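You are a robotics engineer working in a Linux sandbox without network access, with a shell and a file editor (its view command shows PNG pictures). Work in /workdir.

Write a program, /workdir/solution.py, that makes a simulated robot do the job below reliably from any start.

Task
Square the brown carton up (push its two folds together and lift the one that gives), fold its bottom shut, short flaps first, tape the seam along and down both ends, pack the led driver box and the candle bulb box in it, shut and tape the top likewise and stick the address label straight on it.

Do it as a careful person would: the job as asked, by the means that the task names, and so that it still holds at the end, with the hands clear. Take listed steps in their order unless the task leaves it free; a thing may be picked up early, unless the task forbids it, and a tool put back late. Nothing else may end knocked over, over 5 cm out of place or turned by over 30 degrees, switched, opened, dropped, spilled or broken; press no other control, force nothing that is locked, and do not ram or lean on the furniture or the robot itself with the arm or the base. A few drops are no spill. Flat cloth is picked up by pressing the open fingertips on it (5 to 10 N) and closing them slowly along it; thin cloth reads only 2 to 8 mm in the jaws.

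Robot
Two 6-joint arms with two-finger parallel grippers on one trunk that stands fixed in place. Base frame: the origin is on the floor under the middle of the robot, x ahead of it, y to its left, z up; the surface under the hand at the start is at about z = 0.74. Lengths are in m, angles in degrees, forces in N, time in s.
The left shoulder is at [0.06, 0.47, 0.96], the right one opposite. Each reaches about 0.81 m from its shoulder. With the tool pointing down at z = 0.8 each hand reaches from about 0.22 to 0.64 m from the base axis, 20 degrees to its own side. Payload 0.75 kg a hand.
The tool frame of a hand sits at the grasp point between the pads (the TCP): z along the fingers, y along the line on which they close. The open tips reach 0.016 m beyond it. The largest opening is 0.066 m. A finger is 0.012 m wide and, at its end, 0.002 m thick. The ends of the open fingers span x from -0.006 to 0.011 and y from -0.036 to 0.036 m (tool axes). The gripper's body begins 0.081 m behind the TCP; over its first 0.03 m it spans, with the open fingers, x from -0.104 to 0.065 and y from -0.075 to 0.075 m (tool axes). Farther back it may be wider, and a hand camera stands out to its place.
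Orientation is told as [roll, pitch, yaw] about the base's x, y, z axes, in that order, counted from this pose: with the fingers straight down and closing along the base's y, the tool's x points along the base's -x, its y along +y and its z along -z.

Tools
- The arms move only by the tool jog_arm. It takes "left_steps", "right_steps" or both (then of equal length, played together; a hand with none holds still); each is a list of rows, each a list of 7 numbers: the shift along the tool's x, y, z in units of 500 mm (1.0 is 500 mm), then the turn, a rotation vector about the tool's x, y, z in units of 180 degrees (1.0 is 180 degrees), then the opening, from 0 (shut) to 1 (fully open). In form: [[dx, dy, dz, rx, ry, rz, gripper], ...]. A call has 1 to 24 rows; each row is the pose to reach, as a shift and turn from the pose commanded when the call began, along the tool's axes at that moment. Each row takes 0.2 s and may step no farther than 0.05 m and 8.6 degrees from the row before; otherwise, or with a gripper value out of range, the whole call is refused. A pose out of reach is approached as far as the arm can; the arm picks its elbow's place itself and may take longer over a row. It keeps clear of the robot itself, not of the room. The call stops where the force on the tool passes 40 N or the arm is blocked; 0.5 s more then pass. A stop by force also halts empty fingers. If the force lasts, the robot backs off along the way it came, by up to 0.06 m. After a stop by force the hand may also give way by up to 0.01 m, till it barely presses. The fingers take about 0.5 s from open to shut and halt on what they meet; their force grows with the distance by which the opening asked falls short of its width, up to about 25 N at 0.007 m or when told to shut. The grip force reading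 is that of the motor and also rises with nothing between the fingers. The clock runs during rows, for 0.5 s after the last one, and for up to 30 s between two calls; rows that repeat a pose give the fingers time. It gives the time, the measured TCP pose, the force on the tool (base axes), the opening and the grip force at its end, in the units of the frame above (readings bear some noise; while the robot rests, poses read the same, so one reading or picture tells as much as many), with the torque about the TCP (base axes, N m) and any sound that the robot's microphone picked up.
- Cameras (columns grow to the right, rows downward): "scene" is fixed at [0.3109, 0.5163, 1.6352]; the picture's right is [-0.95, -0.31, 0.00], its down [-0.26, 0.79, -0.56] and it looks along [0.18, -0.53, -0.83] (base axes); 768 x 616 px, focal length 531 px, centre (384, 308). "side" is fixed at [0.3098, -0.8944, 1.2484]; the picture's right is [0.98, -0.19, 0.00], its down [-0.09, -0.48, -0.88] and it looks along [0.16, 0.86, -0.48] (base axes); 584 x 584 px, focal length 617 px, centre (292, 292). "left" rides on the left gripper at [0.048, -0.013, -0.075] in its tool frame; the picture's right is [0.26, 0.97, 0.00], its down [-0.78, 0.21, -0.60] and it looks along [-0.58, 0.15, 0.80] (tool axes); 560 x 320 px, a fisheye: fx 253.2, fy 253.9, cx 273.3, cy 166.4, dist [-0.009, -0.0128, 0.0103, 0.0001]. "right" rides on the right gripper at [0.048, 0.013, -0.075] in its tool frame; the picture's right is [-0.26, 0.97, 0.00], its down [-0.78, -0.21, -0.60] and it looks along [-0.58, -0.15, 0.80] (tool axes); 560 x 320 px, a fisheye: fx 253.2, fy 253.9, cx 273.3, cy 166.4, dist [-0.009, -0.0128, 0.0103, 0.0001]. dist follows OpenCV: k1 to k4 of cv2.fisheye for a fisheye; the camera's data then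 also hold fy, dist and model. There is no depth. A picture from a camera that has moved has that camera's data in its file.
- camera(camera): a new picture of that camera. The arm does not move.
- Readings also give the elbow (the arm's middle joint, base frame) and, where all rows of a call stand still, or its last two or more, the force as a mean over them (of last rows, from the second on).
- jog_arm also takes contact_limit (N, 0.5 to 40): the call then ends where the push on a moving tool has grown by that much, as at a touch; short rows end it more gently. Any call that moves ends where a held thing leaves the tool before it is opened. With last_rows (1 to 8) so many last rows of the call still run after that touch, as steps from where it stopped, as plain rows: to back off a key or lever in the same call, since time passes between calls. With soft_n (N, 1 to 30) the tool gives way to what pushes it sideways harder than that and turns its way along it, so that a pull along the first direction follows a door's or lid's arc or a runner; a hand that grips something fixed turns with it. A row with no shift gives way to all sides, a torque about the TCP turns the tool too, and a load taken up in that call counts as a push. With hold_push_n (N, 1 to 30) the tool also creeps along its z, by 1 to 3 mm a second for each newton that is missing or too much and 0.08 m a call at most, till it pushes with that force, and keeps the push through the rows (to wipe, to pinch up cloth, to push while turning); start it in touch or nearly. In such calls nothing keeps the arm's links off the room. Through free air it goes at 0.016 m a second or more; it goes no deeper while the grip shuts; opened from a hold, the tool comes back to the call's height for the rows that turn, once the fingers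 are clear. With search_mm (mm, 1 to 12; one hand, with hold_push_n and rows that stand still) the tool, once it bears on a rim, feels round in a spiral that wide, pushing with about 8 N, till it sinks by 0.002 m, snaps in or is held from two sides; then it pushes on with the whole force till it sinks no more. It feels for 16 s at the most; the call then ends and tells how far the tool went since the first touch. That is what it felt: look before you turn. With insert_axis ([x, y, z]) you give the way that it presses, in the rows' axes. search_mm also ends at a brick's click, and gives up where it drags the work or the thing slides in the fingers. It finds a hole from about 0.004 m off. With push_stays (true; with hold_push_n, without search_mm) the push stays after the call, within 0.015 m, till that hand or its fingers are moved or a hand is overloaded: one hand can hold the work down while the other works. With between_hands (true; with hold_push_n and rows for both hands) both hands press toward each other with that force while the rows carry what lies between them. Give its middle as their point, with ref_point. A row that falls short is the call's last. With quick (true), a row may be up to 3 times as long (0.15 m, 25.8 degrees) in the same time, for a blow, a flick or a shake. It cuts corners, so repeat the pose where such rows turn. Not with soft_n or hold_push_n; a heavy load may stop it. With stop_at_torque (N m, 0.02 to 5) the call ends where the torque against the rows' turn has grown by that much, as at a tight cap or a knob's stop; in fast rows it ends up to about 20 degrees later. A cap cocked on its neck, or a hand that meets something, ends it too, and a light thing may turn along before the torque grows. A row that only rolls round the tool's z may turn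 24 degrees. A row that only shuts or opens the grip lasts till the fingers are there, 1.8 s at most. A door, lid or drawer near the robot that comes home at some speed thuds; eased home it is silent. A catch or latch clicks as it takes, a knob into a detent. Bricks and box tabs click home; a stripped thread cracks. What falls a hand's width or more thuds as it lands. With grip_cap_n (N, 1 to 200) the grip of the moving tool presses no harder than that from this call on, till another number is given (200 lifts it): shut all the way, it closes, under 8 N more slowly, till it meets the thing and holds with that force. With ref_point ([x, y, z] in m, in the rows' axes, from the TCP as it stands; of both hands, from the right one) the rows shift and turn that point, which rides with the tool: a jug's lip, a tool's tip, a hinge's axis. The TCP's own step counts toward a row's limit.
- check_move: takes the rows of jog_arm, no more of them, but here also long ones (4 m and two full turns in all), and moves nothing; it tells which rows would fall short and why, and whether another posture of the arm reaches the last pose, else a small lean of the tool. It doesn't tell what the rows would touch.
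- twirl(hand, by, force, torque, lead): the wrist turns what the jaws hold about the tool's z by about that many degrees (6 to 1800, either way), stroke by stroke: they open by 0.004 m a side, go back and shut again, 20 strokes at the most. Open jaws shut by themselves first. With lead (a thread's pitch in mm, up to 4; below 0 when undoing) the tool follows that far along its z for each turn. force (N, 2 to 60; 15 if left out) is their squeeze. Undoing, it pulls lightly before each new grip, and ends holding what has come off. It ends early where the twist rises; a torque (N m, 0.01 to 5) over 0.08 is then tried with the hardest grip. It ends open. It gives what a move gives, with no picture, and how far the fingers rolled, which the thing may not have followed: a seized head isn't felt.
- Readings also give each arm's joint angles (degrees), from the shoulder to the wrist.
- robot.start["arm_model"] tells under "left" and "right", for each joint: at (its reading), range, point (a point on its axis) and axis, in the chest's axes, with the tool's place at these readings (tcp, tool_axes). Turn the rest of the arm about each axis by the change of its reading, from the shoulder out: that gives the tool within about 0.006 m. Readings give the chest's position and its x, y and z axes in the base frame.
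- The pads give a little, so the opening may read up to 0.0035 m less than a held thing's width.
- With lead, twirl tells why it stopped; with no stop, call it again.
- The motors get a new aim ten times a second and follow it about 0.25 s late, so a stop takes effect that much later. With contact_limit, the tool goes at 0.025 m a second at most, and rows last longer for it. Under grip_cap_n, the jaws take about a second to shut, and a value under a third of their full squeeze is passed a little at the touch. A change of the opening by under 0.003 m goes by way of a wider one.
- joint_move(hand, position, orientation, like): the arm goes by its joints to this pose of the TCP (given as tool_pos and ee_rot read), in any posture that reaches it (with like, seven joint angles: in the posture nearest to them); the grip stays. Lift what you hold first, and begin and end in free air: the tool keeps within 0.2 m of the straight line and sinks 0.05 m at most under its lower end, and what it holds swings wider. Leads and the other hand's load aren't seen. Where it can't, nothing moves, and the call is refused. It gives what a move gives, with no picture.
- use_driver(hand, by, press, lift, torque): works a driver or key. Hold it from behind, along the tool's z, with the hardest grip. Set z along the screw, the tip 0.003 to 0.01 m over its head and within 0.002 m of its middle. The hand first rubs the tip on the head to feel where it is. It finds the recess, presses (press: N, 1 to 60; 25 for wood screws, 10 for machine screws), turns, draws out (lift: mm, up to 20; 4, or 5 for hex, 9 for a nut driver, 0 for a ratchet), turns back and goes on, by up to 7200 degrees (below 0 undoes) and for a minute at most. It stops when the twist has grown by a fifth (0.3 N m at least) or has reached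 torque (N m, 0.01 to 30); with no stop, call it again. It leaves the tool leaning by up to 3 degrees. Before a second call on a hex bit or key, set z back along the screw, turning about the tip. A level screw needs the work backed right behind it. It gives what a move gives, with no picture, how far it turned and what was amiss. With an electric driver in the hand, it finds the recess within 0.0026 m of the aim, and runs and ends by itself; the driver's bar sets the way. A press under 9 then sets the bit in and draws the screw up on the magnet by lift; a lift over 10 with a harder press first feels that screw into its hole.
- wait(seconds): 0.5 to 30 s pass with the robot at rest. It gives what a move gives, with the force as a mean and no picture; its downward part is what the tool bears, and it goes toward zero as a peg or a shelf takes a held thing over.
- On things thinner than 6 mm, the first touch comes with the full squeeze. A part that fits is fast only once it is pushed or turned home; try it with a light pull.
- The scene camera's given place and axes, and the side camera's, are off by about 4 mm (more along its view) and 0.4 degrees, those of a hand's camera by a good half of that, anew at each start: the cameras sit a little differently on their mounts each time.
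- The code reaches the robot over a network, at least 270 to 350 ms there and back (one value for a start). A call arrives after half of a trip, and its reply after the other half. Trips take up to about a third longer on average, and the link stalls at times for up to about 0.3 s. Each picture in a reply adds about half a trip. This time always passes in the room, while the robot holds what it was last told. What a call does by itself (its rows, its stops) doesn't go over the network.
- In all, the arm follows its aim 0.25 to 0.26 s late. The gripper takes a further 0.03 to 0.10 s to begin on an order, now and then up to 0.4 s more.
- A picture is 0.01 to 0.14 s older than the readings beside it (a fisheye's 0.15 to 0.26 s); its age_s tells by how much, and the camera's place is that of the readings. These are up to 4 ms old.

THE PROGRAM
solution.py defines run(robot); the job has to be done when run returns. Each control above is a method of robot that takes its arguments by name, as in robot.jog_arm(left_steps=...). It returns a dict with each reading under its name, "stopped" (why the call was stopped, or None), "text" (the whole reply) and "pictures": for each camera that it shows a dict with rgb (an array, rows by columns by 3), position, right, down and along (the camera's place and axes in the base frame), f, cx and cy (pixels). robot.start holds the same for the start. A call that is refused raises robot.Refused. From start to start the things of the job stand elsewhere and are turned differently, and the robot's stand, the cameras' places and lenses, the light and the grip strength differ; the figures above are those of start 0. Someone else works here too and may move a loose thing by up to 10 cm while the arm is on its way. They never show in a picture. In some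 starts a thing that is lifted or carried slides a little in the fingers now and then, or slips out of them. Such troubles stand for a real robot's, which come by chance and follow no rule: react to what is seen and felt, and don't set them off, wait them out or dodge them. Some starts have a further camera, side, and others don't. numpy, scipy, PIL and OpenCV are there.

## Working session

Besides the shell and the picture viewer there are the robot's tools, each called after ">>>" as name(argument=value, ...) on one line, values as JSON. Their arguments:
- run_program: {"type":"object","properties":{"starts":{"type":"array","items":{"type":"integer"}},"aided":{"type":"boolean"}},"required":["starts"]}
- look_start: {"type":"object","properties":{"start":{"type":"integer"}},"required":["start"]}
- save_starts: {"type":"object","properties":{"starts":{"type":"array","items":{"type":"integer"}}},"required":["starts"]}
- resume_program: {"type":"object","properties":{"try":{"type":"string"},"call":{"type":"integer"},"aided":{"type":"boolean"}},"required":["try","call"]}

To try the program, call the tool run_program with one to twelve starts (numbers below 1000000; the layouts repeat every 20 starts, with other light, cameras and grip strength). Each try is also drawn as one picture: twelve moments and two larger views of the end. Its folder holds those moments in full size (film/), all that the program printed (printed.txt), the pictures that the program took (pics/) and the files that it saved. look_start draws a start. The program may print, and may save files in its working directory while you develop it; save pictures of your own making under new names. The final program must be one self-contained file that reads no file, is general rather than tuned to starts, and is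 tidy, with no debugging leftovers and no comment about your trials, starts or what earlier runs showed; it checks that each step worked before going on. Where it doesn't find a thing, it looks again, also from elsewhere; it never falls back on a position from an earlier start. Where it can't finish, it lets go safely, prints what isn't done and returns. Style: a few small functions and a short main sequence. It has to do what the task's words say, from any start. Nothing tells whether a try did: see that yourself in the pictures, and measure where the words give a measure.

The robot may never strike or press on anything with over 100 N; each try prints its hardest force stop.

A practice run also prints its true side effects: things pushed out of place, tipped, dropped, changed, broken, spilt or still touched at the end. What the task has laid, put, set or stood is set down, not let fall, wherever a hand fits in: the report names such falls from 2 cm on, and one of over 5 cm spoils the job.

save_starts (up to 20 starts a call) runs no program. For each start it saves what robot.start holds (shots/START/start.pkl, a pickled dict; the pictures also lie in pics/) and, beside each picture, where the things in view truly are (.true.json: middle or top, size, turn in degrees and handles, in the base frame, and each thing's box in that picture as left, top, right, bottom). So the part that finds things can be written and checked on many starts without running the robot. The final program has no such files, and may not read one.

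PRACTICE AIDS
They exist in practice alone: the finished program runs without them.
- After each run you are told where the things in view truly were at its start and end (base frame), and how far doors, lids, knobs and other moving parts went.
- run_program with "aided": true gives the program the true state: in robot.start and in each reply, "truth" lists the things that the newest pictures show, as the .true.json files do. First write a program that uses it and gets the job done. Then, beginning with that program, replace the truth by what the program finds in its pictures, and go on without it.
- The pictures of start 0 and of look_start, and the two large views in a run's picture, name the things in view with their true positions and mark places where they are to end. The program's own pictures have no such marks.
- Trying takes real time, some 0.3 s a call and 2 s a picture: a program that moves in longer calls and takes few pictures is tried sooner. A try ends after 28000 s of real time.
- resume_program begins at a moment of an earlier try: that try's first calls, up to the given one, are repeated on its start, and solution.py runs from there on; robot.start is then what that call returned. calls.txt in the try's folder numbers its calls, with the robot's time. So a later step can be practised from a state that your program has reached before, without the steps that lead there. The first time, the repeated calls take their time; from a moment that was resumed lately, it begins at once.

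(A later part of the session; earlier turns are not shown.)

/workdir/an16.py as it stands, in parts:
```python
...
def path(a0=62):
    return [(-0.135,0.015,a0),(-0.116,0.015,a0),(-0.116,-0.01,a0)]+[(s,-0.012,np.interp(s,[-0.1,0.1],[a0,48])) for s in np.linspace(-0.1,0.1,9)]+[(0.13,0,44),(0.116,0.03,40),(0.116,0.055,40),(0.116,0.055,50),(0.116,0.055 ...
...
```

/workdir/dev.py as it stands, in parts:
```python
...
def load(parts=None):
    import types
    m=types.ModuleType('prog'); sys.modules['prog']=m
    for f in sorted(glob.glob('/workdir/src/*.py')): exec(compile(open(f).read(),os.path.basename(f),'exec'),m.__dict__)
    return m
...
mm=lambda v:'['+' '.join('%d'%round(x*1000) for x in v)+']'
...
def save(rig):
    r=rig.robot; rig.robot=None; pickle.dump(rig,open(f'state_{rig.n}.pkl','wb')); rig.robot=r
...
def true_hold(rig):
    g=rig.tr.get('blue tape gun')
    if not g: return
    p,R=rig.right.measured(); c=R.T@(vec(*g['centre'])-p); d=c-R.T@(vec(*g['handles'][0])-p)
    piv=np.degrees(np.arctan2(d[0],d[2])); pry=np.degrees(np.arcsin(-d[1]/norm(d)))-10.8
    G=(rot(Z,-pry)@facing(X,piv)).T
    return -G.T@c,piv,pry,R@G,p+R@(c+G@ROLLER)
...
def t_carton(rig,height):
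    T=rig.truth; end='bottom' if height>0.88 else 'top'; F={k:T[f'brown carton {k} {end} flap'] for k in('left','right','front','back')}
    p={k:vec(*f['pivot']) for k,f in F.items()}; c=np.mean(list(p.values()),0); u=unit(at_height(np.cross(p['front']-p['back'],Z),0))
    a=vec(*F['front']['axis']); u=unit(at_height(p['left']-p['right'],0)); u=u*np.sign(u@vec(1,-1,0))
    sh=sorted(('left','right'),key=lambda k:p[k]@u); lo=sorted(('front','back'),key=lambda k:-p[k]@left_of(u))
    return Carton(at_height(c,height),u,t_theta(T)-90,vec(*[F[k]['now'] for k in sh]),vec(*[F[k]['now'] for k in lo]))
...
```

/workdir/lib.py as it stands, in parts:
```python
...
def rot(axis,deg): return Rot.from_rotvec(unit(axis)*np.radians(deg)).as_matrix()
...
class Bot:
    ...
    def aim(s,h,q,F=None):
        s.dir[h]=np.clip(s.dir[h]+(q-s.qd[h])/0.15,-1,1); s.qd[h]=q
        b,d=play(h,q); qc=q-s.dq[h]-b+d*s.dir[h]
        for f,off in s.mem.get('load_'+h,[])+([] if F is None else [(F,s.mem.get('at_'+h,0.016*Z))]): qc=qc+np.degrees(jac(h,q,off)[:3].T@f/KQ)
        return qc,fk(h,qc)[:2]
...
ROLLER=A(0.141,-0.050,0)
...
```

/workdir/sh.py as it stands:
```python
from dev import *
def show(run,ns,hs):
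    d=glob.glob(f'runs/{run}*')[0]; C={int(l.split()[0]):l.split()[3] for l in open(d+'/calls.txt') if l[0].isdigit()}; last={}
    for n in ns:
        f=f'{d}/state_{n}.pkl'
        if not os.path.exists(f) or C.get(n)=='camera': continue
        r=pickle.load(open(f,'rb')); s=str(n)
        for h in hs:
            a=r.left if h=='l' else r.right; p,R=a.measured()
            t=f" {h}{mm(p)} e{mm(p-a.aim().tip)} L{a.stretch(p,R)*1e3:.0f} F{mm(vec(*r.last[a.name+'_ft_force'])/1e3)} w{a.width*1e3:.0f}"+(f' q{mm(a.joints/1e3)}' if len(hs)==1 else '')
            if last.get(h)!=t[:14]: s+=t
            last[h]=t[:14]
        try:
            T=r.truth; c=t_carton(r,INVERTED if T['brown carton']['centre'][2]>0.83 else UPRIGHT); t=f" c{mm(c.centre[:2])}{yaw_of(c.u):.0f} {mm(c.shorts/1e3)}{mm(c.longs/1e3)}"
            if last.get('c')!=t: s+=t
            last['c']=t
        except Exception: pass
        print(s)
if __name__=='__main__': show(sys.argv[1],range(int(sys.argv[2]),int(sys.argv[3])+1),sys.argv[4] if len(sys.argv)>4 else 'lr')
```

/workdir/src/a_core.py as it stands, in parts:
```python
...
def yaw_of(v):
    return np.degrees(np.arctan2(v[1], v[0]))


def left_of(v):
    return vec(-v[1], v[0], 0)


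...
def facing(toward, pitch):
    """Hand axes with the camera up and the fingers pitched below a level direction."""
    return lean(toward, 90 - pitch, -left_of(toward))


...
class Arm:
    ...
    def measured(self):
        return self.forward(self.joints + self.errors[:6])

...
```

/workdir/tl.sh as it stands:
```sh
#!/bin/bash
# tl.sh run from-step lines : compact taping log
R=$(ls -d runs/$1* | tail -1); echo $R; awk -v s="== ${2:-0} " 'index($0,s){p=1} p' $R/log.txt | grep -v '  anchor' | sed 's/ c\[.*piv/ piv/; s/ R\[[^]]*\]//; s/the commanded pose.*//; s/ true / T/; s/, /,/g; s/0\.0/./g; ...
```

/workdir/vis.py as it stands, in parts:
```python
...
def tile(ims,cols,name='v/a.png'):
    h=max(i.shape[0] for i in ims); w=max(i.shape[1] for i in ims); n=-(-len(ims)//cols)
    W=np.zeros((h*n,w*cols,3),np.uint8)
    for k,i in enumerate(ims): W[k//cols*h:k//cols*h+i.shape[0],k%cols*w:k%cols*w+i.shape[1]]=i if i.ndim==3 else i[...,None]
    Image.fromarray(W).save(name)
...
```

>>> run_program(starts=[7,3,0,15], aided=true)

```text
start 7: the program ran to its end; ended at 1699 s after 630 calls; force stops 4, the hardest at 40 N; side effects: none; picture: runs/085_start7/film.png
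truly, at the start (base frame, m): brown carton middle [0.469, 0.086, 0.742], turned 64.0 degrees; led driver box middle [0.358, -0.269, 0.76], turned -91.0 degrees; brown carton inside top [0.509, 0.067, 0.813], turned 64.0 degrees; candle bulb box middle [0.304, -0.112, 0.76], turned 104.0 degrees; address label middle [0.614, -0.154, 0.815], turned -95.0 degrees; brown carton left top flap middle [0.382, 0.096, 0.748], turned to 0.0 degrees (shut 90.0, open 0.0); brown carton front top flap middle [0.392, 0.124, 0.742], turned to 0.0 degrees (shut 90.0, open 0.0); brown carton left wall middle [0.456, 0.059, 0.748], turned to 2.0 degrees (shut 90.0, open 0.0); brown carton back top flap middle [0.454, 0.25, 0.751], turned to 0.0 degrees (shut 90.0, open 0.0); brown carton left bottom flap middle [0.53, 0.023, 0.748], turned to 0.0 degrees (shut 90.0, open 0.0); brown carton front bottom flap middle [0.547, 0.048, 0.742], turned to 0.0 degrees (shut 90.0, open 0.0); brown carton back wall middle [0.531, 0.212, 0.751], turned to 178.0 degrees (shut 90.0, open 0.0); brown carton right top flap middle [0.471, 0.275, 0.744], turned to -0.0 degrees (shut 90.0, open 0.0); brown carton right wall middle [0.545, 0.239, 0.744], turned to 2.0 degrees (shut 90.0, open 0.0); label feeder middle [0.64, -0.156, 0.777], turned -95.0 degrees; brown carton back bottom flap middle [0.609, 0.174, 0.751], turned to 0.0 degrees (shut 90.0, open 0.0)
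truly, at the end (base frame, m): brown carton middle [0.375, 0.051, 0.792], turned -160.0 degrees; led driver box middle [0.39, 0.09, 0.767], turned 22.0 degrees; brown carton inside top [0.351, 0.119, 0.748], turned -160.0 degrees; candle bulb box middle [0.362, 0.156, 0.767], turned -158.0 degrees; address label middle [0.349, 0.114, 0.845], turned -70.0 degrees; brown carton back top flap middle [0.332, 0.151, 0.843], turned to 90.3 degrees (shut 90.0, open 0.0); brown carton back wall middle [0.32, 0.184, 0.792], turned to 92.8 degrees (shut 90.0, open 0.0); brown carton left top flap middle [0.411, 0.139, 0.839], turned to 90.0 degrees (shut 90.0, open 0.0); red banana plug middle [0.519, -0.561, 0.746], turned 0.0 degrees; brown carton right top flap middle [0.285, 0.097, 0.837], turned to 92.6 degrees (shut 90.0, open 0.0); red banana plug middle [0.561, -0.561, 0.746], turned 0.0 degrees; brown carton left wall middle [0.443, 0.153, 0.792], turned to 87.2 degrees (shut 90.0, open 0.0); brown carton front top flap middle [0.363, 0.085, 0.843], turned to 90.3 degrees (shut 90.0, open 0.0); brown carton back bottom flap middle [0.332, 0.151, 0.742], turned to 90.0 degrees (shut 90.0, open 0.0)
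truly, parts that move: brown carton left top flap turns from 90 (shut) to 0 (open) degrees: 0 at the start, 0 to 127 on the way, 90 at the end; brown carton front top flap turns from 90 (shut) to 0 (open) degrees: 0 at the start, -70.6 to 90.4 on the way, 90.3 at the end; brown carton left wall turns from 90 (shut) to 0 (open) degrees: 2 at the start, 2 to 135 on the way, 87.2 at the end; brown carton back top flap turns from 90 (shut) to 0 (open) degrees: 0 at the start, -70.2 to 90.4 on the way, 90.3 at the end; brown carton left bottom flap turns from 90 (shut) to 0 (open) degrees: 0 at the start, 0 to 172 on the way, 89.8 at the end; brown carton front bottom flap turns from 90 (shut) to 0 (open) degrees: 0 at the start, -6.7 to 91 on the way, 90 at the end; brown carton back wall turns from 90 (shut) to 0 (open) degrees: 178 at the start, 45 to 178 on the way, 92.8 at the end; brown carton right top flap turns from 90 (shut) to 0 (open) degrees: -0 at the start, -0 to 172 on the way, 92.6 at the end

start 3: the program ran to its end; ended at 1282 s after 504 calls; force stops 1, the hardest at 42 N; side effects: none; picture: runs/085_start3/film.png
truly, at the start (base frame, m): led driver box middle [0.353, -0.243, 0.76], turned 100.0 degrees; brown carton inside top [0.486, 0.002, 0.813], turned 173.0 degrees; candle bulb box middle [0.475, -0.274, 0.76], turned -54.0 degrees; address label middle [0.6, -0.233, 0.815], turned -93.0 degrees; label feeder middle [0.626, -0.234, 0.777], turned -93.0 degrees; brown carton back wall middle [0.342, -0.026, 0.751], turned to 178.0 degrees (shut 90.0, open 0.0); brown carton back bottom flap middle [0.352, 0.06, 0.751], turned to 0.0 degrees (shut 90.0, open 0.0); brown carton front top flap middle [0.471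, -0.128, 0.742], turned to 0.0 degrees (shut 90.0, open 0.0); brown carton left top flap middle [0.501, -0.127, 0.748], turned to 0.0 degrees (shut 90.0, open 0.0); blue tape gun middle [0.615, -0.45, 0.769], turned -1.0 degrees; brown carton back top flap middle [0.332, -0.112, 0.751], turned to 0.0 degrees (shut 90.0, open 0.0); brown carton right top flap middle [0.302, -0.104, 0.744], turned to -0.0 degrees (shut 90.0, open 0.0); red banana plug middle [0.519, -0.561, 0.746], turned 0.0 degrees; red banana plug middle [0.561, -0.561, 0.746], turned 0.0 degrees; brown carton front bottom flap middle [0.49, 0.044, 0.742], turned to 0.0 degrees (shut 90.0, open 0.0); brown carton left wall middle [0.51, -0.045, 0.748], turned to 2.0 degrees (shut 90.0, open 0.0)
truly, at the end (base frame, m): brown carton middle [0.335, -0.132, 0.792], turned 172.0 degrees; led driver box middle [0.366, -0.107, 0.767], turned 170.0 degrees; brown carton inside top [0.346, -0.061, 0.748], turned 172.0 degrees; candle bulb box middle [0.373, -0.035, 0.767], turned -11.0 degrees; address label middle [0.6, -0.233, 0.815], turned -93.0 degrees; brown carton front top flap middle [0.333, -0.151, 0.873], turned to -31.8 degrees (shut 90.0, open 0.0); brown carton back top flap middle [0.352, 0.027, 0.875], turned to -27.4 degrees (shut 90.0, open 0.0); brown carton right top flap middle [0.277, -0.049, 0.836], turned to 95.7 degrees (shut 90.0, open 0.0); brown carton left top flap middle [0.41, -0.072, 0.85], turned to 72.7 degrees (shut 90.0, open 0.0); brown carton right wall middle [0.242, -0.046, 0.792], turned to 87.2 degrees (shut 90.0, open 0.0); brown carton left wall middle [0.443, -0.075, 0.792], turned to 87.2 degrees (shut 90.0, open 0.0); brown carton front bottom flap middle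 [0.341, -0.097, 0.742], turned to 90.3 degrees (shut 90.0, open 0.0); brown carton back wall middle [0.35, 0.011, 0.792], turned to 92.8 degrees (shut 90.0, open 0.0)
truly, parts that move: brown carton back wall turns from 90 (shut) to 0 (open) degrees: 178 at the start, 45 to 178 on the way, 92.8 at the end; brown carton back bottom flap turns from 90 (shut) to 0 (open) degrees: 0 at the start, 0 to 90.7 on the way, 90.2 at the end; brown carton front top flap turns from 90 (shut) to 0 (open) degrees: 0 at the start, -66.8 to 3 on the way, -31.8 at the end; brown carton left top flap turns from 90 (shut) to 0 (open) degrees: 0 at the start, 0 to 120.8 on the way, 72.7 at the end; brown carton back top flap turns from 90 (shut) to 0 (open) degrees: 0 at the start, -74.7 to 2.8 on the way, -27.4 at the end; brown carton right top flap turns from 90 (shut) to 0 (open) degrees: -0 at the start, -0 to 172 on the way, 95.7 at the end; brown carton front bottom flap turns from 90 (shut) to 0 (open) degrees: 0 at the start, -8.2 to 90.7 on the way, 90.3 at the end; brown carton left wall turns from 90 (shut) to 0 (open) degrees: 2 at the start, 2 to 135 on the way, 87.2 at the end

start 0: the program ran to its end; ended at 1388 s after 520 calls; force stops 0; side effects: none; picture: runs/085_start0/film.png
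truly, at the start (base frame, m): brown carton middle [0.434, 0.126, 0.742], turned 52.0 degrees; led driver box middle [0.457, -0.406, 0.76], turned 112.0 degrees; brown carton inside top [0.469, 0.098, 0.813], turned 52.0 degrees; candle bulb box middle [0.475, -0.092, 0.76], turned 158.0 degrees; address label middle [0.589, -0.224, 0.815], turned -106.0 degrees; brown carton left top flap middle [0.351, 0.153, 0.748], turned to 0.0 degrees (shut 90.0, open 0.0); brown carton left wall middle [0.416, 0.102, 0.748], turned to 2.0 degrees (shut 90.0, open 0.0); brown carton front top flap middle [0.367, 0.179, 0.742], turned to 0.0 degrees (shut 90.0, open 0.0); brown carton left bottom flap middle [0.481, 0.051, 0.748], turned to 0.0 degrees (shut 90.0, open 0.0); label feeder middle [0.613, -0.231, 0.777], turned -106.0 degrees; brown carton front bottom flap middle [0.502, 0.072, 0.742], turned to 0.0 degrees (shut 90.0, open 0.0); brown carton back top flap middle [0.453, 0.289, 0.751], turned to 0.0 degrees (shut 90.0, open 0.0); brown carton back wall middle [0.521, 0.236, 0.751], turned to 178.0 degrees (shut 90.0, open 0.0); brown carton back bottom flap middle [0.589, 0.182, 0.751], turned to 0.0 degrees (shut 90.0, open 0.0)
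truly, at the end (base frame, m): brown carton middle [0.419, 0.056, 0.792], turned -159.0 degrees; led driver box middle [0.431, 0.093, 0.767], turned -158.0 degrees; brown carton inside top [0.393, 0.123, 0.748], turned -159.0 degrees; candle bulb box middle [0.401, 0.16, 0.767], turned -157.0 degrees; address label middle [0.39, 0.119, 0.845], turned -67.0 degrees; brown carton back top flap middle [0.373, 0.154, 0.843], turned to 90.3 degrees (shut 90.0, open 0.0); brown carton back wall middle [0.361, 0.188, 0.792], turned to 92.8 degrees (shut 90.0, open 0.0); brown carton left top flap middle [0.452, 0.144, 0.839], turned to 90.0 degrees (shut 90.0, open 0.0); brown carton right top flap middle [0.327, 0.099, 0.837], turned to 92.7 degrees (shut 90.0, open 0.0); red banana plug middle [0.569, -0.56, 0.746], turned 0.0 degrees; brown carton front top flap middle [0.406, 0.089, 0.843], turned to 90.3 degrees (shut 90.0, open 0.0); brown carton left wall middle [0.484, 0.159, 0.792], turned to 87.2 degrees (shut 90.0, open 0.0); brown carton back bottom flap middle [0.373, 0.154, 0.742], turned to 90.0 degrees (shut 90.0, open 0.0)
truly, parts that move: brown carton left top flap turns from 90 (shut) to 0 (open) degrees: 0 at the start, 0 to 132.7 on the way, 90 at the end; brown carton left wall turns from 90 (shut) to 0 (open) degrees: 2 at the start, 2 to 135 on the way, 87.2 at the end; brown carton front top flap turns from 90 (shut) to 0 (open) degrees: 0 at the start, -69.4 to 90.4 on the way, 90.3 at the end; brown carton left bottom flap turns from 90 (shut) to 0 (open) degrees: 0 at the start, 0 to 172 on the way, 89.8 at the end; brown carton front bottom flap turns from 90 (shut) to 0 (open) degrees: 0 at the start, -1 to 90.9 on the way, 90 at the end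; brown carton back top flap turns from 90 (shut) to 0 (open) degrees: 0 at the start, -67.9 to 90.4 on the way, 90.3 at the end; brown carton back wall turns from 90 (shut) to 0 (open) degrees: 178 at the start, 45 to 178 on the way, 92.8 at the end; brown carton back bottom flap turns from 90 (shut) to 0 (open) degrees: 0 at the start, 0 to 90.9 on the way, 90 at the end

start 15: the program ran to its end; ended at 1136 s after 428 calls; force stops 1, the hardest at 40 N; side effects: none; picture: runs/085_start15/film.png
truly, at the start (base frame, m): brown carton middle [0.422, 0.268, 0.742], turned -73.0 degrees; led driver box middle [0.325, -0.247, 0.76], turned -173.0 degrees; brown carton inside top [0.379, 0.255, 0.813], turned -73.0 degrees; candle bulb box middle [0.383, -0.1, 0.76], turned 92.0 degrees; address label middle [0.532, -0.101, 0.815], turned -124.0 degrees; brown carton front bottom flap middle [0.339, 0.243, 0.742], turned to 0.0 degrees (shut 90.0, open 0.0); brown carton back bottom flap middle [0.38, 0.109, 0.751], turned to 0.0 degrees (shut 90.0, open 0.0); brown carton left bottom flap middle [0.334, 0.273, 0.748], turned to 0.0 degrees (shut 90.0, open 0.0); brown carton back wall middle [0.463, 0.135, 0.751], turned to 178.0 degrees (shut 90.0, open 0.0); brown carton left wall middle [0.413, 0.297, 0.748], turned to 2.0 degrees (shut 90.0, open 0.0); label feeder middle [0.554, -0.115, 0.777], turned -124.0 degrees; brown carton left top flap middle [0.491, 0.321, 0.748], turned to 0.0 degrees (shut 90.0, open 0.0); brown carton front top flap middle [0.504, 0.294, 0.742], turned to 0.0 degrees (shut 90.0, open 0.0); brown carton back top flap middle [0.545, 0.16, 0.751], turned to 0.0 degrees (shut 90.0, open 0.0); carton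 leaflet middle [0.758, 0.161, 0.873], turned -92.0 degrees
truly, at the end (base frame, m): brown carton middle [0.421, 0.144, 0.885], turned 155.0 degrees; led driver box middle [0.325, -0.38, 0.76], turned 90.0 degrees; brown carton inside top [0.403, 0.103, 0.814], turned 155.0 degrees; candle bulb box middle [0.419, -0.382, 0.76], turned 91.0 degrees; address label middle [0.533, -0.101, 0.815], turned -124.0 degrees; brown carton front top flap middle [0.458, 0.222, 0.885], turned to -0.1 degrees (shut 90.0, open 0.0); brown carton front bottom flap middle [0.39, 0.075, 0.859], turned to 46.6 degrees (shut 90.0, open 0.0); brown carton right top flap middle [0.361, 0.262, 0.814], turned to 0.9 degrees (shut 90.0, open 0.0); brown carton left bottom flap middle [0.462, 0.08, 0.815], turned to 98.5 degrees (shut 90.0, open 0.0); brown carton right wall middle [0.326, 0.188, 0.813], turned to 87.2 degrees (shut 90.0, open 0.0); brown carton back bottom flap middle [0.385, 0.081, 0.77], turned to 52.4 degrees (shut 90.0, open 0.0); brown carton left wall middle [0.511, 0.102, 0.813], turned to 87.2 degrees (shut 90.0, open 0.0); label feeder middle [0.554, -0.115, 0.777], turned -124.0 degrees
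truly, parts that move: brown carton front bottom flap turns from 90 (shut) to 0 (open) degrees: 0 at the start, -0.8 to 90.9 on the way, 46.6 at the end; brown carton back bottom flap turns from 90 (shut) to 0 (open) degrees: 0 at the start, -0.5 to 91.2 on the way, 52.4 at the end; brown carton left bottom flap turns from 90 (shut) to 0 (open) degrees: 0 at the start, 0 to 172 on the way, 98.5 at the end; brown carton back wall turns from 90 (shut) to 0 (open) degrees: 178 at the start, 45 to 178 on the way, 92.8 at the end; brown carton left wall turns from 90 (shut) to 0 (open) degrees: 2 at the start, 2 to 135 on the way, 87.2 at the end; brown carton left top flap turns from 90 (shut) to 0 (open) degrees: 0 at the start, 0 to 0.2 on the way, 0.2 at the end; brown carton front top flap turns from 90 (shut) to 0 (open) degrees: 0 at the start, -2.3 to 12.3 on the way, -0.1 at the end; brown carton back top flap turns from 90 (shut) to 0 (open) degrees: 0 at the start, -4.5 to 3.7 on the way, 1.1 at the end
```

```bash
cd /workdir; ./tl.sh 085_start7 9 90
```

```text
runs/085_start7
[235] == 9 tape the bottom  t=647
[239] see carton fit 0.80 T[345,-37,-20,-3,114,114,47,47] err [0,-5,0] ang [-4,95,95,38,40]
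[246] see tape g fit 0.93 T[771,-424,-25] err [-1,2,-1]
[250] confirm fit 0.92 T[771,-424,-25] err [-2,3,-1]
  STOPPED 253 jog_arm stopped in row 8 (right hand): the force on the tool passed its limit at 40 N (the readings are from after the stop); the comman
  STOPPED 254 jog_arm stopped in row 4 (right hand): the force on the tool passed its limit at 40 N (the readings are from after the stop); the comman
tape the bottom: stopped in row 4 (right hand): the force on the tool passed its limit at 40 N (the readings are from after the stop); 
[267] see carton fit 0.83 T[346,-45,-19,-3,111,111,54,54] err [-1,-5,0] ang [-4,95,95,43,45]
[274] see tape g fit 0.93 T[756,-427,-25] err [-1,2,0]
[278] confirm fit 0.91 T[756,-427,-25] err [-2,2,0]
  STOPPED 281 jog_arm stopped in row 10 (right hand): the force on the tool passed its limit at 40 N (the readings are from after the stop); the comma
  STOPPED 282 jog_arm stopped in row 4 (right hand): the force on the tool passed its limit at 40 N (the readings are from after the stop); the comman
tape the bottom: stopped in row 4 (right hand): the force on the tool passed its limit at 40 N (the readings are from after the stop); 
[295] see carton fit 0.82 T[347,-53,-19,-3,110,110,54,54] err [0,-5,0] ang [-4,95,95,42,46]
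[302] see tape g fit 0.93 T[733,-431,-25] err [-1,2,0]
[306] confirm fit 0.88 T[733,-431,-25] err [-2,3,0]
[311] hold 0.66 [-43,-16,60,0,-1] e[0 1 -3] w21.7 piv60 pry-0.2 al101 ro[738 -541 1036] tip[-45 -15 -18]
[314] hold 0.65 [-44,-19,60,-1,-1] e[0 3 -1] w21.7 piv60 pry0.2 al68 ro[-26 0 28] tip[-45 -19 -19]
 rip
 rip
 rip
 rip
 rip
[328] hold 0.61 [-45,-18,60,3,1] e[-4 -2 -2] w22.0 piv60 pry2.3 al55 ro[54 3 9] tip[-45 -17 -18]
 rip
 rip,rip
 rip
[332] (0.18,.125,np.float64(45.4),1.5,-6) e[-2 0 -1] w22.0 piv60 pry3.3 al47 ro[186 -1 10] tip[-44 -17 -18]
 rip
[335] (-.03,.125,28,0.5,-3.5) e[-4 1 0] w22.0 piv61 pry-3.1 al36 ro[19 4 -12] tip[-47 -12 -19]
[337] (.14,.02,26,-2,-1) e[5 -1 2] w21.7 piv61 pry0.1 al27 ro[10 2 2] tip[-45 -16 -18]
 snap
[340] (.125,-.08,26,-5.5,0) e[20 -7 0] w21.7 piv61 pry0.5 al11 ro[-30 10 34] tip[-45 -16 -18]
[343] (.125,-.48,26,-5.5,0) e[20 -4 6] w21.7 piv60 pry0.2 al8 ro[-32 7 10] tip[-44 -17 -18]
 rip
 rip
 rip
 rip
 snap
[359] == 10 turn the carton over  t=963
[364] see carton fit 0.80 T[345,-59,-19,-3,109,110,91,91] err [0,-6,0] ang [-3,90,90,90,90]
[374] == 11 spread the top flaps  t=1010
[377] see carton fit 0.93 T[348,-3,-27,-3,0,0,1,0] err [0,-5,0] ang [0,1,2,1,2]
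[383] == 12 pack the led driver box  t=1036
[388] see carton fit 0.90 T[345,-6,-26,-3,0,0,-34,-34] err [1,-5,1] ang [1,0,4,-30,-31]
[390] see led dr fit 0.91 T[321,-384,-90] err [-3,3,0]
[394] confirm fit 1.00 T[321,-384,-90] err [-1,1,0]
[402] == 13 pack the candle bulb box  t=1092
[407] see carton fit 0.87 T[338,-16,-25,-3,0,0,-34,-34] err [1,-6,1] ang [1,0,4,-29,-32]
[409] see candle fit 0.93 T[414,-387,90] err [-3,2,0]
[413] confirm fit 1.00 T[414,-387,90] err [-1,3,0]
[421] == 14 fold the top flaps  t=1146
[426] see carton fit 0.93 T[340,-14,-25,-3,0,0,-34,-34] err [1,-5,0] ang [1,0,4,-30,-33]
[446] == 15 turn the carton for taping  t=1215
[449] see addres fit 0.81 T[614,-154,-95] err [-4,0,-1]
[452] see carton fit 0.86 T[344,-29,-21,-3,93,89,53,49] err [0,-5,0] ang [1,92,92,50,50]
[460] == 16 tape the top  t=1255
[465] see carton fit 0.85 T[349,-27,-22,-3,93,89,53,49] err [-1,-5,0] ang [1,95,95,47,50]
[472] see tape g fit 0.94 T[732,-433,-26] err [-2,2,0]
[476] confirm fit 0.88 T[732,-433,-26] err [-3,3,0]
[481] hold 0.73 [-43,-17,61,1,1] e[-1 -1 -4] w21.7 piv61 pry0.3 al111 ro[-625 339 122] tip[-45 -16 -17]
[484] hold 0.59 [-44,-16,63,-1,0] e[-3 -2 0] w21.7 piv61 pry0.6 al68 ro[-26 5 29] tip[-44 -18 -17]
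 rip
 rip
 rip
 snap
tape the top: the right arm cannot take that pose
[508] see carton fit 0.85 T[347,-28,-22,-3,93,89,53,53] err [0,-4,0] ang [1,95,95,50,51]
[515] see tape g fit 0.93 T[731,-434,-26] err [-1,1,0]
[519] confirm fit 0.89 T[731,-434,-26] err [-2,2,0]
[524] hold 0.66 [-47,-14,58,1,0] e[-1 0 -4] w21.7 piv59 pry-0.2 al95 ro[-447 338 182] tip[-47 -15 -17]
[527] hold 0.61 [-46,-16,58,2,2] e[0 -1 1] w21.7 piv58 pry-0.1 al69 ro[-24 4 30] tip[-47 -18 -17]
 rip
 rip
 rip
 rip
 rip
[541] hold 0.65 [-45,-17,57,2,1] e[-5 0 -2] w21.7 piv57 pry1.3 al56 ro[59 0 9] tip[-46 -17 -17]
 rip
 rip
 rip
[545] (0.18,.125,np.float64(45.4),1.5,-6) e[-4 2 0] w22.0 piv56 pry2.3 al47 ro[189 -4 9] tip[-46 -16 -17]
[548] (-.03,.125,28,0.5,-3.5) e[-3 0 0] w22.0 piv57 pry-2.3 al35 ro[16 3 -9] tip[-47 -11 -19]
[550] (.14,.02,26,-2,-1) e[5 -2 2] w21.7 piv57 pry-. al27 ro[10 1 1] tip[-47 -17 -17]
 snap
[553] (.125,-.08,26,-5.5,0) e[22 -5 3] w21.7 piv57 pry0.3 al12 ro[-32 6 36] tip[-47 -17 -17]
[556] (.125,-.48,26,-5.5,0) e[20 -4 9] w21.7 piv57 pry-0.2 al10 ro[-33 5 8] tip[-47 -17 -17]
 rip
 rip
 rip
```

```bash
cd /workdir && ./tl.sh 085_start15 8 32; ./tl.sh 085_start3 9 48
```

```text
runs/085_start15
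[240] == 8 fold the long bottom flaps  t=643
[244] see carton fit 0.84 T[350,-31,-22,-3,114,114,0,-1] err [1,3,-2] ang [-1,100,104,0,0]
[249] == 9 tape the bottom  t=670
[253] see carton fit 0.89 T[353,-28,-24,-3,108,108,46,47] err [2,5,-2] ang [-1,95,95,45,46]
[261] see tape g fit 0.94 T[699,-337,6] err [-4,-4,0]
[264] confirm fit 0.84 T[699,-337,6] err [-3,-4,0]
[269] hold 0.83 [-42,-17,40,0,0] e[2 2 -4] w22.0 piv40 pry-0.7 al91 ro[736 -399 970] tip[-44 -22 -19]
[272] hold 0.74 [-42,-17,40,0,-1] e[-1 2 -3] w22.0 piv40 pry-1.2 al69 ro[-20 0 26] tip[-42 -18 -17]
 rip
 rip
 rip
[286] hold 0.45 [-47,-17,47,1,-14] e[-5 4 -4] w24.8 piv45 pry9.2 al54 ro[49 15 10] tip[-46 -21 -17]
 snap
[290] (0.18,.125,np.float64(45.4),1.5,-6) e[-5 1 -1] w24.8 piv47 pry8.5 al48 ro[188 2 10] tip[-47 -22 -19]
[293] (-.03,.125,28,0.5,-3.5) e[-1 -1 0] w24.5 piv47 pry8.8 al30 ro[-1 1 10] tip[-47 -22 -18]
[295] (.14,.02,26,-2,-1) e[9 -3 1] w21.6 piv46 pry-2.2 al29 ro[8 2 -5] tip[-49 -20 -22]
[298] (.125,-.08,26,-5.5,0) e[21 -8 1] w21.6 piv46 pry-2.1 al15 ro[-31 8 25] tip[-50 -19 -22]
[301] (.125,-.48,26,-5.5,0) e[22 -6 7] w21.6 piv47 pry-0.9 al10 ro[-37 8 7] tip[-50 -19 -22]
[317] == 10 turn the carton over  t=829
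[322] see carton fit 0.77 T[371,-54,-30,-3,101,103,48,44] err [2,4,-2] ang [-2,90,90,89,90]
[332] == 11 spread the top flaps  t=876
[335] see carton fit 0.80 T[439,189,-25,-3,1,0,0,1] err [-23,-41,1] ang [2,1,12,-4,-1]
[338] see carton fit 0.64 T[439,189,-25,-3,1,0,0,1] err [-16,-32,0] ang [1,13,2,21,-3]
[343] see carton fit 0.63 T[439,189,-25,-3,1,0,0,1] err [-11,-20,5] ang [-5,5,8,7,8]
[348] see carton fit 0.64 T[439,189,-25,-3,1,0,0,1] err [-8,-1,2] ang [-1,15,0,-12,12]
[353] see carton fit 0.61 T[439,189,-25,-3,1,0,0,1] err [-12,-15,9] ang [-5,12,0,10,6]
[358] see carton fit 0.57 T[439,189,-25,-3,1,0,0,1] err [-6,0,0] ang [-1,18,-4,-6,-2]
spread the top flaps: the carton is not to be seen as it should be
[367] see carton fit 0.57 T[439,189,-25,-3,1,0,0,1] err [-6,-1,0] ang [-1,18,-3,-5,-3]
[370] see carton fit 0.53 T[439,189,-25,-3,1,0,0,1] err [-12,-17,10] ang [-6,14,0,12,0]
[375] see carton fit 0.61 T[439,189,-25,-3,1,0,0,1] err [-11,-19,5] ang [-5,5,3,7,8]
[380] see carton fit 0.63 T[439,189,-25,-3,1,0,0,1] err [-8,-2,2] ang [-1,14,-1,-12,12]
runs/085_start3
[249] == 9 tape the bottom  t=640
[253] see carton fit 0.92 T[346,-31,-26,-3,103,103,46,46] err [1,2,-2] ang [-2,95,95,47,46]
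[260] see tape g fit 0.94 T[615,-450,-1] err [-2,-1,0]
[263] confirm fit 0.84 T[615,-450,-1] err [0,-2,0]
[268] hold 0.68 [-43,-16,57,0,-1] e[1 2 -1] w21.8 piv57 pry0.1 al94 ro[651 -509 1028] tip[-42 -19 -16]
[271] hold 0.68 [-44,-16,60,-3,-3] e[-1 1 -2] w21.8 piv57 pry-. al68 ro[-22 1 28] tip[-42 -17 -17]
 rip
 rip
 rip
 rip
 rip
[285] hold 0.54 [-44,-17,57,3,1] e[-3 1 -4] w21.8 piv57 pry1.7 al54 ro[51 -5 11] tip[-43 -17 -18]
 rip
 rip
 rip
[289] (0.18,.125,np.float64(45.4),1.5,-6) e[-3 1 -1] w21.8 piv57 pry1.8 al46 ro[184 2 10] tip[-44 -18 -17]
 rip
[292] (-.03,.125,28,0.5,-3.5) e[0 -1 -1] w21.8 piv57 pry1.8 al29 ro[-2 1 9] tip[-44 -18 -17]
[294] (.14,.02,26,-2,-1) e[3 -3 2] w21.8 piv57 pry-. al27 ro[10 1 3] tip[-45 -19 -17]
 snap
[297] (.125,-.08,26,-5.5,0) e[24 -8 -1] w21.8 piv57 pry-1.3 al13 ro[-34 5 31] tip[-45 -19 -17]
[300] (.125,-.48,26,-5.5,0) e[21 -7 7] w21.8 piv57 pry-0.7 al9 ro[-36 2 9] tip[-45 -18 -17]
 rip
 rip
 rip
 rip
 snap
[317] == 10 turn the carton over  t=788
[321] see carton fit 0.83 T[341,-38,-26,-3,103,103,91,91] err [1,1,-2] ang [-1,90,90,90,90]
[331] == 11 spread the top flaps  t=831
[334] see carton fit 0.94 T[344,2,-27,-3,0,0,1,0] err [-2,4,0] ang [5,4,-2,0,1]
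[340] == 12 pack the led driver box  t=855
[345] see carton fit 0.89 T[341,3,-27,-3,0,0,-36,-32] err [1,2,-1] ang [3,4,-1,-30,-33]
[347] see led dr fit 0.95 T[320,-384,90] err [2,-1,0]
[351] confirm fit 1.00 T[320,-384,90] err [2,-2,0]
[359] == 13 pack the candle bulb box  t=908
[364] see carton fit 0.89 T[340,-3,-28,-3,0,0,-36,-32] err [1,1,-1] ang [2,3,-1,-29,-34]
[366] see candle fit 1.00 T[415,-386,-92] err [3,-1,1]
[370] confirm fit 1.00 T[415,-386,-92] err [2,-2,1]
[378] == 14 fold the top flaps  t=962
[383] see carton fit 0.92 T[343,3,-28,-3,0,0,-36,-32] err [1,2,0] ang [2,3,0,-30,-32]
[401] == 15 turn the carton for taping  t=1021
[404] see addres fit 0.83 T[600,-233,-93] err [2,0,0]
[407] see carton fit 0.70 T[342,-60,-8,-3,96,73,-27,-32] err [1,-1,0] ang [4,92,92,61,67]
[410] see carton fit 0.65 T[342,-60,-8,-3,96,73,-27,-32] err [-1,3,0] ang [5,92,92,68,60]
[415] see carton fit 0.63 T[342,-60,-8,-3,96,73,-27,-32] err [-1,2,1] ang [5,92,92,75,63]
[420] see carton fit 0.70 T[342,-60,-8,-3,96,73,-27,-32] err [0,-3,1] ang [2,92,92,61,60]
[425] see carton fit 0.72 T[342,-60,-8,-3,96,73,-27,-32] err [2,1,0] ang [4,92,92,65,59]
```

```bash
cd /workdir && cat > ro.py <<'E'
from dev import *
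d=glob.glob(f'runs/{sys.argv[1]}*')[0]; C={int(l.split()[0]):l.split()[3] for l in open(d+'/calls.txt') if l[0].isdigit()}; last=''
for n in range(int(sys.argv[2]),int(sys.argv[3])+1):
    f=f'{d}/state_{n}.pkl'
    if not os.path.exists(f) or C.get(n)=='camera': continue
    r=pickle.load(open(f,'rb')); a=r.right; t=true_hold(r); p,R=a.measured()
    if not t: continue
    tip,piv,pry,G,ro=t; h=r.hold; tp,ax=a.aim()[:2]
    want=tp+ax@facing(X,h.pivot).T@rot(Z,h.pry)@(ROLLER-h.tip); c=t_carton(r,INVERTED if r.truth['brown carton']['centre'][2]>0.83 else UPRIGHT)
    e=c.centre+0.1037*c.u+0.0037*Z; w=-c.u; rl=lambda p:vec((p-e)@w,(p-e)@left_of(w),(p-e)[2])
    snd=' '.join(l[6:] for l in r.last['text'].split('\n') if l.startswith('heard'))
    print(n,f"ro{mm(rl(ro))} aim{mm(rl(want))} piv{piv:.0f}/{h.pivot:.0f} pry{pry:.1f}/{h.pry:.1f} al{-np.degrees(np.arctan2(G[2,0],G[2,1])):.0f} w{a.width*1e3:.1f} g{r.last['right_gripper_force']:.0f} c{mm(c.centre[:2])}{yaw_of(c.u):.0f} L{mm(c.longs/1e3)}{snd}")
E
python3 ro.py 085_start7 484 497; echo; python3 ro.py 085_start15 272 296; ls runs/085_start7/pics | grep png | sed -n '70,90p' | tr '\n' ' '; python3 -c "
from vis import *
im=Image.open('shots/7/pics/000_scene.png').convert('RGB'); print(im.size); im.save('v/a.png')"
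```

```text
485 ro[-23 1 -48] aim[-23 5 -47] piv61/63 pry0.2/0.0 al76 w21.7 g33 c[349 -27]-21 L[90 90]
486 ro[-12 3 -52] aim[-13 5 -47] piv61/63 pry2.0/2.0 al76 w21.7 g34 c[349 -27]-21 L[90 90] rip
487 ro[-11 -1 -49] aim[-13 5 -47] piv61/63 pry2.6/3.0 al76 w22.0 g33 c[349 -27]-21 L[90 90]
488 ro[-11 -5 -30] aim[-13 5 -28] piv60/63 pry3.3/4.0 al76 w22.0 g33 c[349 -27]-21 L[90 90] rip
489 ro[-13 -3 -8] aim[-13 5 -6] piv60/63 pry4.0/4.5 al76 w22.0 g33 c[349 -27]-21 L[90 90] rip
490 ro[-7 -5 2] aim[-12 5 7] piv60/63 pry3.8/3.5 al72 w22.0 g32 c[349 -27]-21 L[90 90]
492 ro[-452 343 192] aim[-447 335 199] piv60/63 pry0.2/1.5 al91 w21.7 g32 c[349 -27]-21 L[90 90]
493 ro[-542 297 5] aim[-537 292 9] piv59/63 pry0.4/1.5 al84 w21.7 g33 c[349 -27]-21 L[90 90]
494 ro[-537 301 -78] aim[-537 292 -77] piv62/63 pry-0.0/1.5 al-169 w21.7 g33 c[349 -27]-21 L[90 90]
495 ro[-537 301 -78] aim[-537 292 -77] piv62/63 pry-0.0/1.5 al-169 w52.7 g0 c[349 -27]-21 L[90 90]
496 ro[-537 301 -78] aim[-509 290 -14] piv62/63 pry0.1/1.5 al11 w52.7 g0 c[349 -27]-21 L[90 90]
497 ro[-537 301 -78] aim[-509 290 106] piv62/63 pry-0.4/1.5 al-169 w52.7 g0 c[349 -27]-21 L[90 90]

273 ro[-20 -13 -48] aim[-24 -11 -47] piv40/40 pry-1.0/0.0 al77 w22.0 g29 c[346 -41]-22 L[82 53]
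274 ro[-12 -5 -54] aim[-14 -12 -47] piv41/40 pry2.1/2.0 al77 w22.3 g29 c[346 -41]-22 L[82 53] rip
275 ro[-12 -11 -47] aim[-14 -12 -47] piv41/40 pry3.3/3.0 al76 w22.7 g29 c[346 -41]-22 L[82 53]
276 ro[-13 -13 -29] aim[-14 -12 -28] piv40/40 pry4.4/4.5 al76 w22.7 g29 c[346 -41]-22 L[82 53] rip
277 ro[-10 -11 -7] aim[-14 -12 -6] piv41/40 pry4.2/5.5 al77 w23.0 g29 c[346 -41]-22 L[82 53] rip
278 ro[-8 -14 2] aim[-13 -12 7] piv40/40 pry4.7/4.5 al73 w23.0 g29 c[346 -41]-22 L[82 53]
279 ro[-8 -6 6] aim[4 -13 14] piv41/40 pry3.4/1.5 al58 w22.3 g30 c[346 -41]-22 L[82 53]
280 ro[-7 -3 2] aim[12 -14 13] piv40/40 pry3.1/1.5 al55 w22.3 g29 c[346 -41]-22 L[82 53]
281 ro[28 -13 11] aim[47 -26 12] piv43/40 pry9.0/9.0 al53 w24.8 g29 c[341 -45]-27 L[91 44]
282 ro[44 -9 11] aim[42 -23 15] piv45/40 pry9.5/10.5 al53 w24.8 g29 c[342 -43]-27 L[91 43]
284 ro[46 -8 10] aim[42 -23 15] piv45/40 pry9.2/10.5 al54 w24.8 g28 c[342 -42]-27 L[91 43]
285 ro[46 -9 10] aim[42 -23 15] piv45/40 pry9.2/10.5 al54 w24.8 g30 c[342 -43]-27 L[91 43]
287 ro[102 -18 10] aim[97 -22 13] piv47/47 pry8.5/10.5 al53 w24.8 g28 c[343 -41]-27 L[91 42] snap
288 ro[151 -20 11] aim[147 -22 12] piv47/47 pry9.3/11.5 al49 w24.8 g29 c[343 -41]-27 L[91 42]
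289 ro[183 -20 10] aim[177 -22 13] piv47/47 pry9.0/12.0 al47 w24.8 g29 c[343 -41]-27 L[91 42]
291 ro[187 -18 11] aim[186 -21 13] piv47/47 pry9.0/10.0 al31 w24.8 g29 c[343 -41]-27 L[91 42]
292 ro[196 -22 10] aim[193 -22 12] piv47/47 pry8.8/11.0 al30 w24.5 g29 c[335 -38]-27 L[91 42]
294 ro[224 -15 -6] aim[230 -17 2] piv46/47 pry-2.2/0.0 al29 w21.6 g29 c[353 -46]-29 L[54 42]
296 ro[218 -15 0] aim[241 -19 -6] piv46/47 pry-2.9/-3.0 al25 w21.6 g29 c[363 -53]-28 L[54 42]
355_right.png 361_right.png 364_right.png 379_right.png 383_right.png 386_right.png 388_right.png 391_right.png 394_right.png 415_left.png 416_right.png 429_left.png 430_right.png 440_left.png 441_right.png 444_right.png 448_right.png 460_left.png 461_right.png 463_right.png 468_right.png (768, 616)
```

View /workdir/v/a.png

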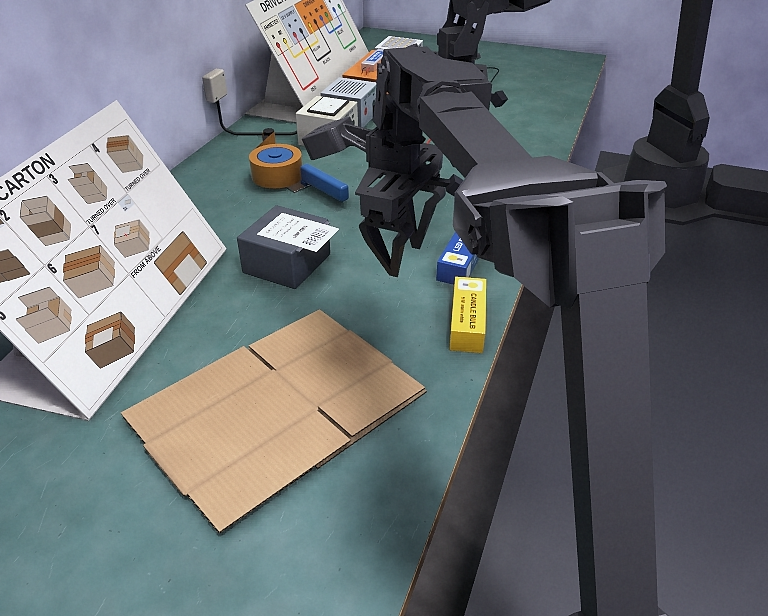

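```bash
cd /workdir && python3 - <<'E'
from vis import *
import glob
fs=sorted(glob.glob('runs/085_start7/pics/*_right.png'))
sel=[]
for f in fs:
    p=json.load(open(f[:-4]+'.json'))
    if p['position'][0]>0.55 and p['position'][1]<-0.3: sel.append(f); print(f,np.round(p['position'],2))
tile([np.array(Image.open(f).convert('RGB')) for f in sel[:4]],2)
E
```

```text
runs/085_start7/pics/291_right.png [ 0.56 -0.41  1.02]
runs/085_start7/pics/296_right.png [ 0.7  -0.42  0.94]
runs/085_start7/pics/321_right.png [ 0.57 -0.41  1.02]
runs/085_start7/pics/326_right.png [ 0.69 -0.43  0.94]
runs/085_start7/pics/351_right.png [ 0.55 -0.41  1.02]
runs/085_start7/pics/355_right.png [ 0.68 -0.44  0.94]
runs/085_start7/pics/361_right.png [ 0.58 -0.44  1.13]
runs/085_start7/pics/533_right.png [ 0.68 -0.44  0.94]
runs/085_start7/pics/539_right.png [ 0.57 -0.45  1.13]
runs/085_start7/pics/578_right.png [ 0.67 -0.44  0.95]
runs/085_start7/pics/583_right.png [ 0.57 -0.45  1.13]
```

View /workdir/v/a.png

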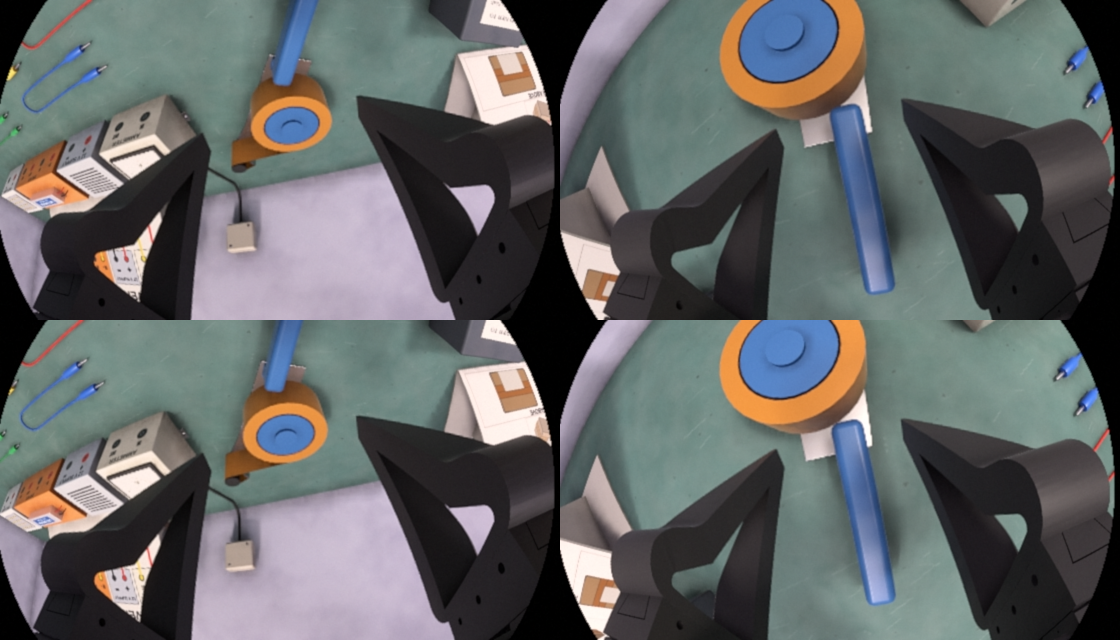

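```bash
cd /workdir && python3 sh.py 085_start15 253 259 l; python3 sh.py 085_start3 384 398; python3 sh.py 085_start7 432 439; grep -n "STOPPED" runs/085_start{3,15}/log.txt | cut -c1-150
```

```text
256 l[307 -1 1010] e[-1 -2 0] L477 F[-4 7 -2] w66 q[69 13 87 -23 50 -141] c[353 -28]-24 [108 108][46 47]
257 l[307 1 965] e[0 0 0] L456 F[1 -1 3] w66 q[69 15 94 -26 43 -136]
258 l[305 4 917] e[-3 3 -2] L440 F[-2 1 25] w55 q[70 18 98 -30 37 -131] c[346 -40]-22 [105 106][81 53]
384 l[185 69 935] e[0 0 0] L420 F[0 7 -2] w66 r[455 -79 950] e[0 0 1] L558 F[-10 -8 -3] w0 c[343 3]-28 [0 0][-36 -32]
385 l[186 69 874] e[1 1 -1] L399 F[0 0 3] w66 r[455 -78 891] e[0 1 1] L540 F[2 1 4] w0
386 l[252 28 843] e[-1 -2 0] L495 F[-3 6 4] w66 r[386 -46 835] e[-12 2 -11] L531 F[-9 -4 4] w0 c[342 2]-28 [82 98][-36 -32]
387 l[253 27 837] e[7 -7 16] L503 F[-1 7 18] w66 r[391 -47 831] e[-10 3 -7] L531 F[-6 0 18] w0 c[342 2]-28 [93 105][-36 -32]
388 l[251 31 824] e[5 -2 2] L503 F[0 -1 7] w5 r[398 -50 829] e[-3 0 -8] L531 F[-10 -3 12] w0 c[346 2]-27 [172 110][-36 -36]
389 l[251 32 824] e[5 -1 2] L503 F[-1 3 0] w66 r[400 -54 824] e[0 -4 -13] L531 F[-2 2 7] w0 c[347 1]-26 [117 118][-36 -40]
390 l[240 37 852] e[2 -1 0] L501 F[3 -10 -4] w66 r[401 -54 824] e[0 -4 -14] L531 F[-2 3 7] w0 c[347 1]-26 [96 119][-36 -40]
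391 l[239 36 937] e[0 -1 0] L525 F[1 -1 -5] w66 c[347 1]-26 [96 120][-36 -40]
392 l[382 145 962] e[3 2 -2] L451 F[1 0 3] w46 r[402 -54 824] e[1 -4 -14] L531 F[-2 2 7] w0 c[348 1]-26 [96 120][-36 -41]
393 l[373 130 875] e[2 0 1] L439 F[3 0 2] w46 c[348 1]-26 [96 121][-36 -41]
394 l[323 39 842] e[3 4 -8] L446 F[-3 4 2] w46 r[407 -60 821] e[6 -10 -17] L531 F[-1 0 4] w0 c[347 -57]-11 [96 116][-26 -32]
395 l[321 42 831] e[0 7 -20] L446 F[0 1 2] w46 c[347 -57]-11 [96 116][-27 -32]
396 l[321 42 830] e[0 7 -20] L446 F[-1 0 2] w46 r[392 -71 938] e[1 -3 0] L535 F[0 0 -5] w0 c[347 -57]-11 [96 73][-27 -32]
397 l[320 43 829] e[-1 8 -22] L446 F[-1 1 2] w46 r[297 -126 962] e[0 -1 -2] L328 F[5 5 0] w46
398 r[303 -111 876] e[-1 0 2] L306 F[3 0 3] w46 c[347 -57]-11 [96 73][-27 -39]
432 l[242 -3 830] e[1 -6 8] L531 F[-3 8 6] w4 r[402 -75 827] e[1 -3 -11] L523 F[-3 1 9] w0 c[350 -18]-23 [172 117][-34 -43]
433 l[242 -2 826] e[1 -5 5] L531 F[-2 4 3] w66 r[402 -76 826] e[1 -5 -11] L523 F[-2 0 9] w0 c[350 -19]-23 [118 118][-34 -44]
434 l[233 2 855] e[-1 -4 3] L528 F[5 -12 -2] w66 c[350 -19]-23 [96 119][-34 -44]
435 l[230 4 938] e[-4 -2 1] L551 F[1 0 -4] w66
437 l[368 118 963] e[1 -1 -1] L438 F[8 -4 -3] w46 r[403 -77 824] e[2 -6 -13] L522 F[-5 -2 9] w0 c[350 -19]-23 [94 121][-34 -45]
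438 l[360 106 875] e[-1 0 1] L425 F[3 -1 3] w46 c[350 -19]-23 [93 121][-34 -45]
439 l[316 8 848] e[0 -1 -2] L451 F[-4 5 7] w46 r[405 -80 823] e[5 -9 -14] L522 F[-3 -2 7] w0 c[346 -25]-20 [93 127][90 -47]
runs/085_start3/log.txt:19:  STOPPED 66 jog_arm stopped in row 7 (right hand): the force on the tool passed its limit at 42 N (the readings are from a
runs/085_start15/log.txt:15:  STOPPED 53 jog_arm stopped in row 4 (right hand): the held thing left the tool; the commanded pose is now the measured o
runs/085_start15/log.txt:39:  STOPPED 183 jog_arm stopped in row 3 (right hand): the force on the tool passed its limit at 40 N (the readings are from
```

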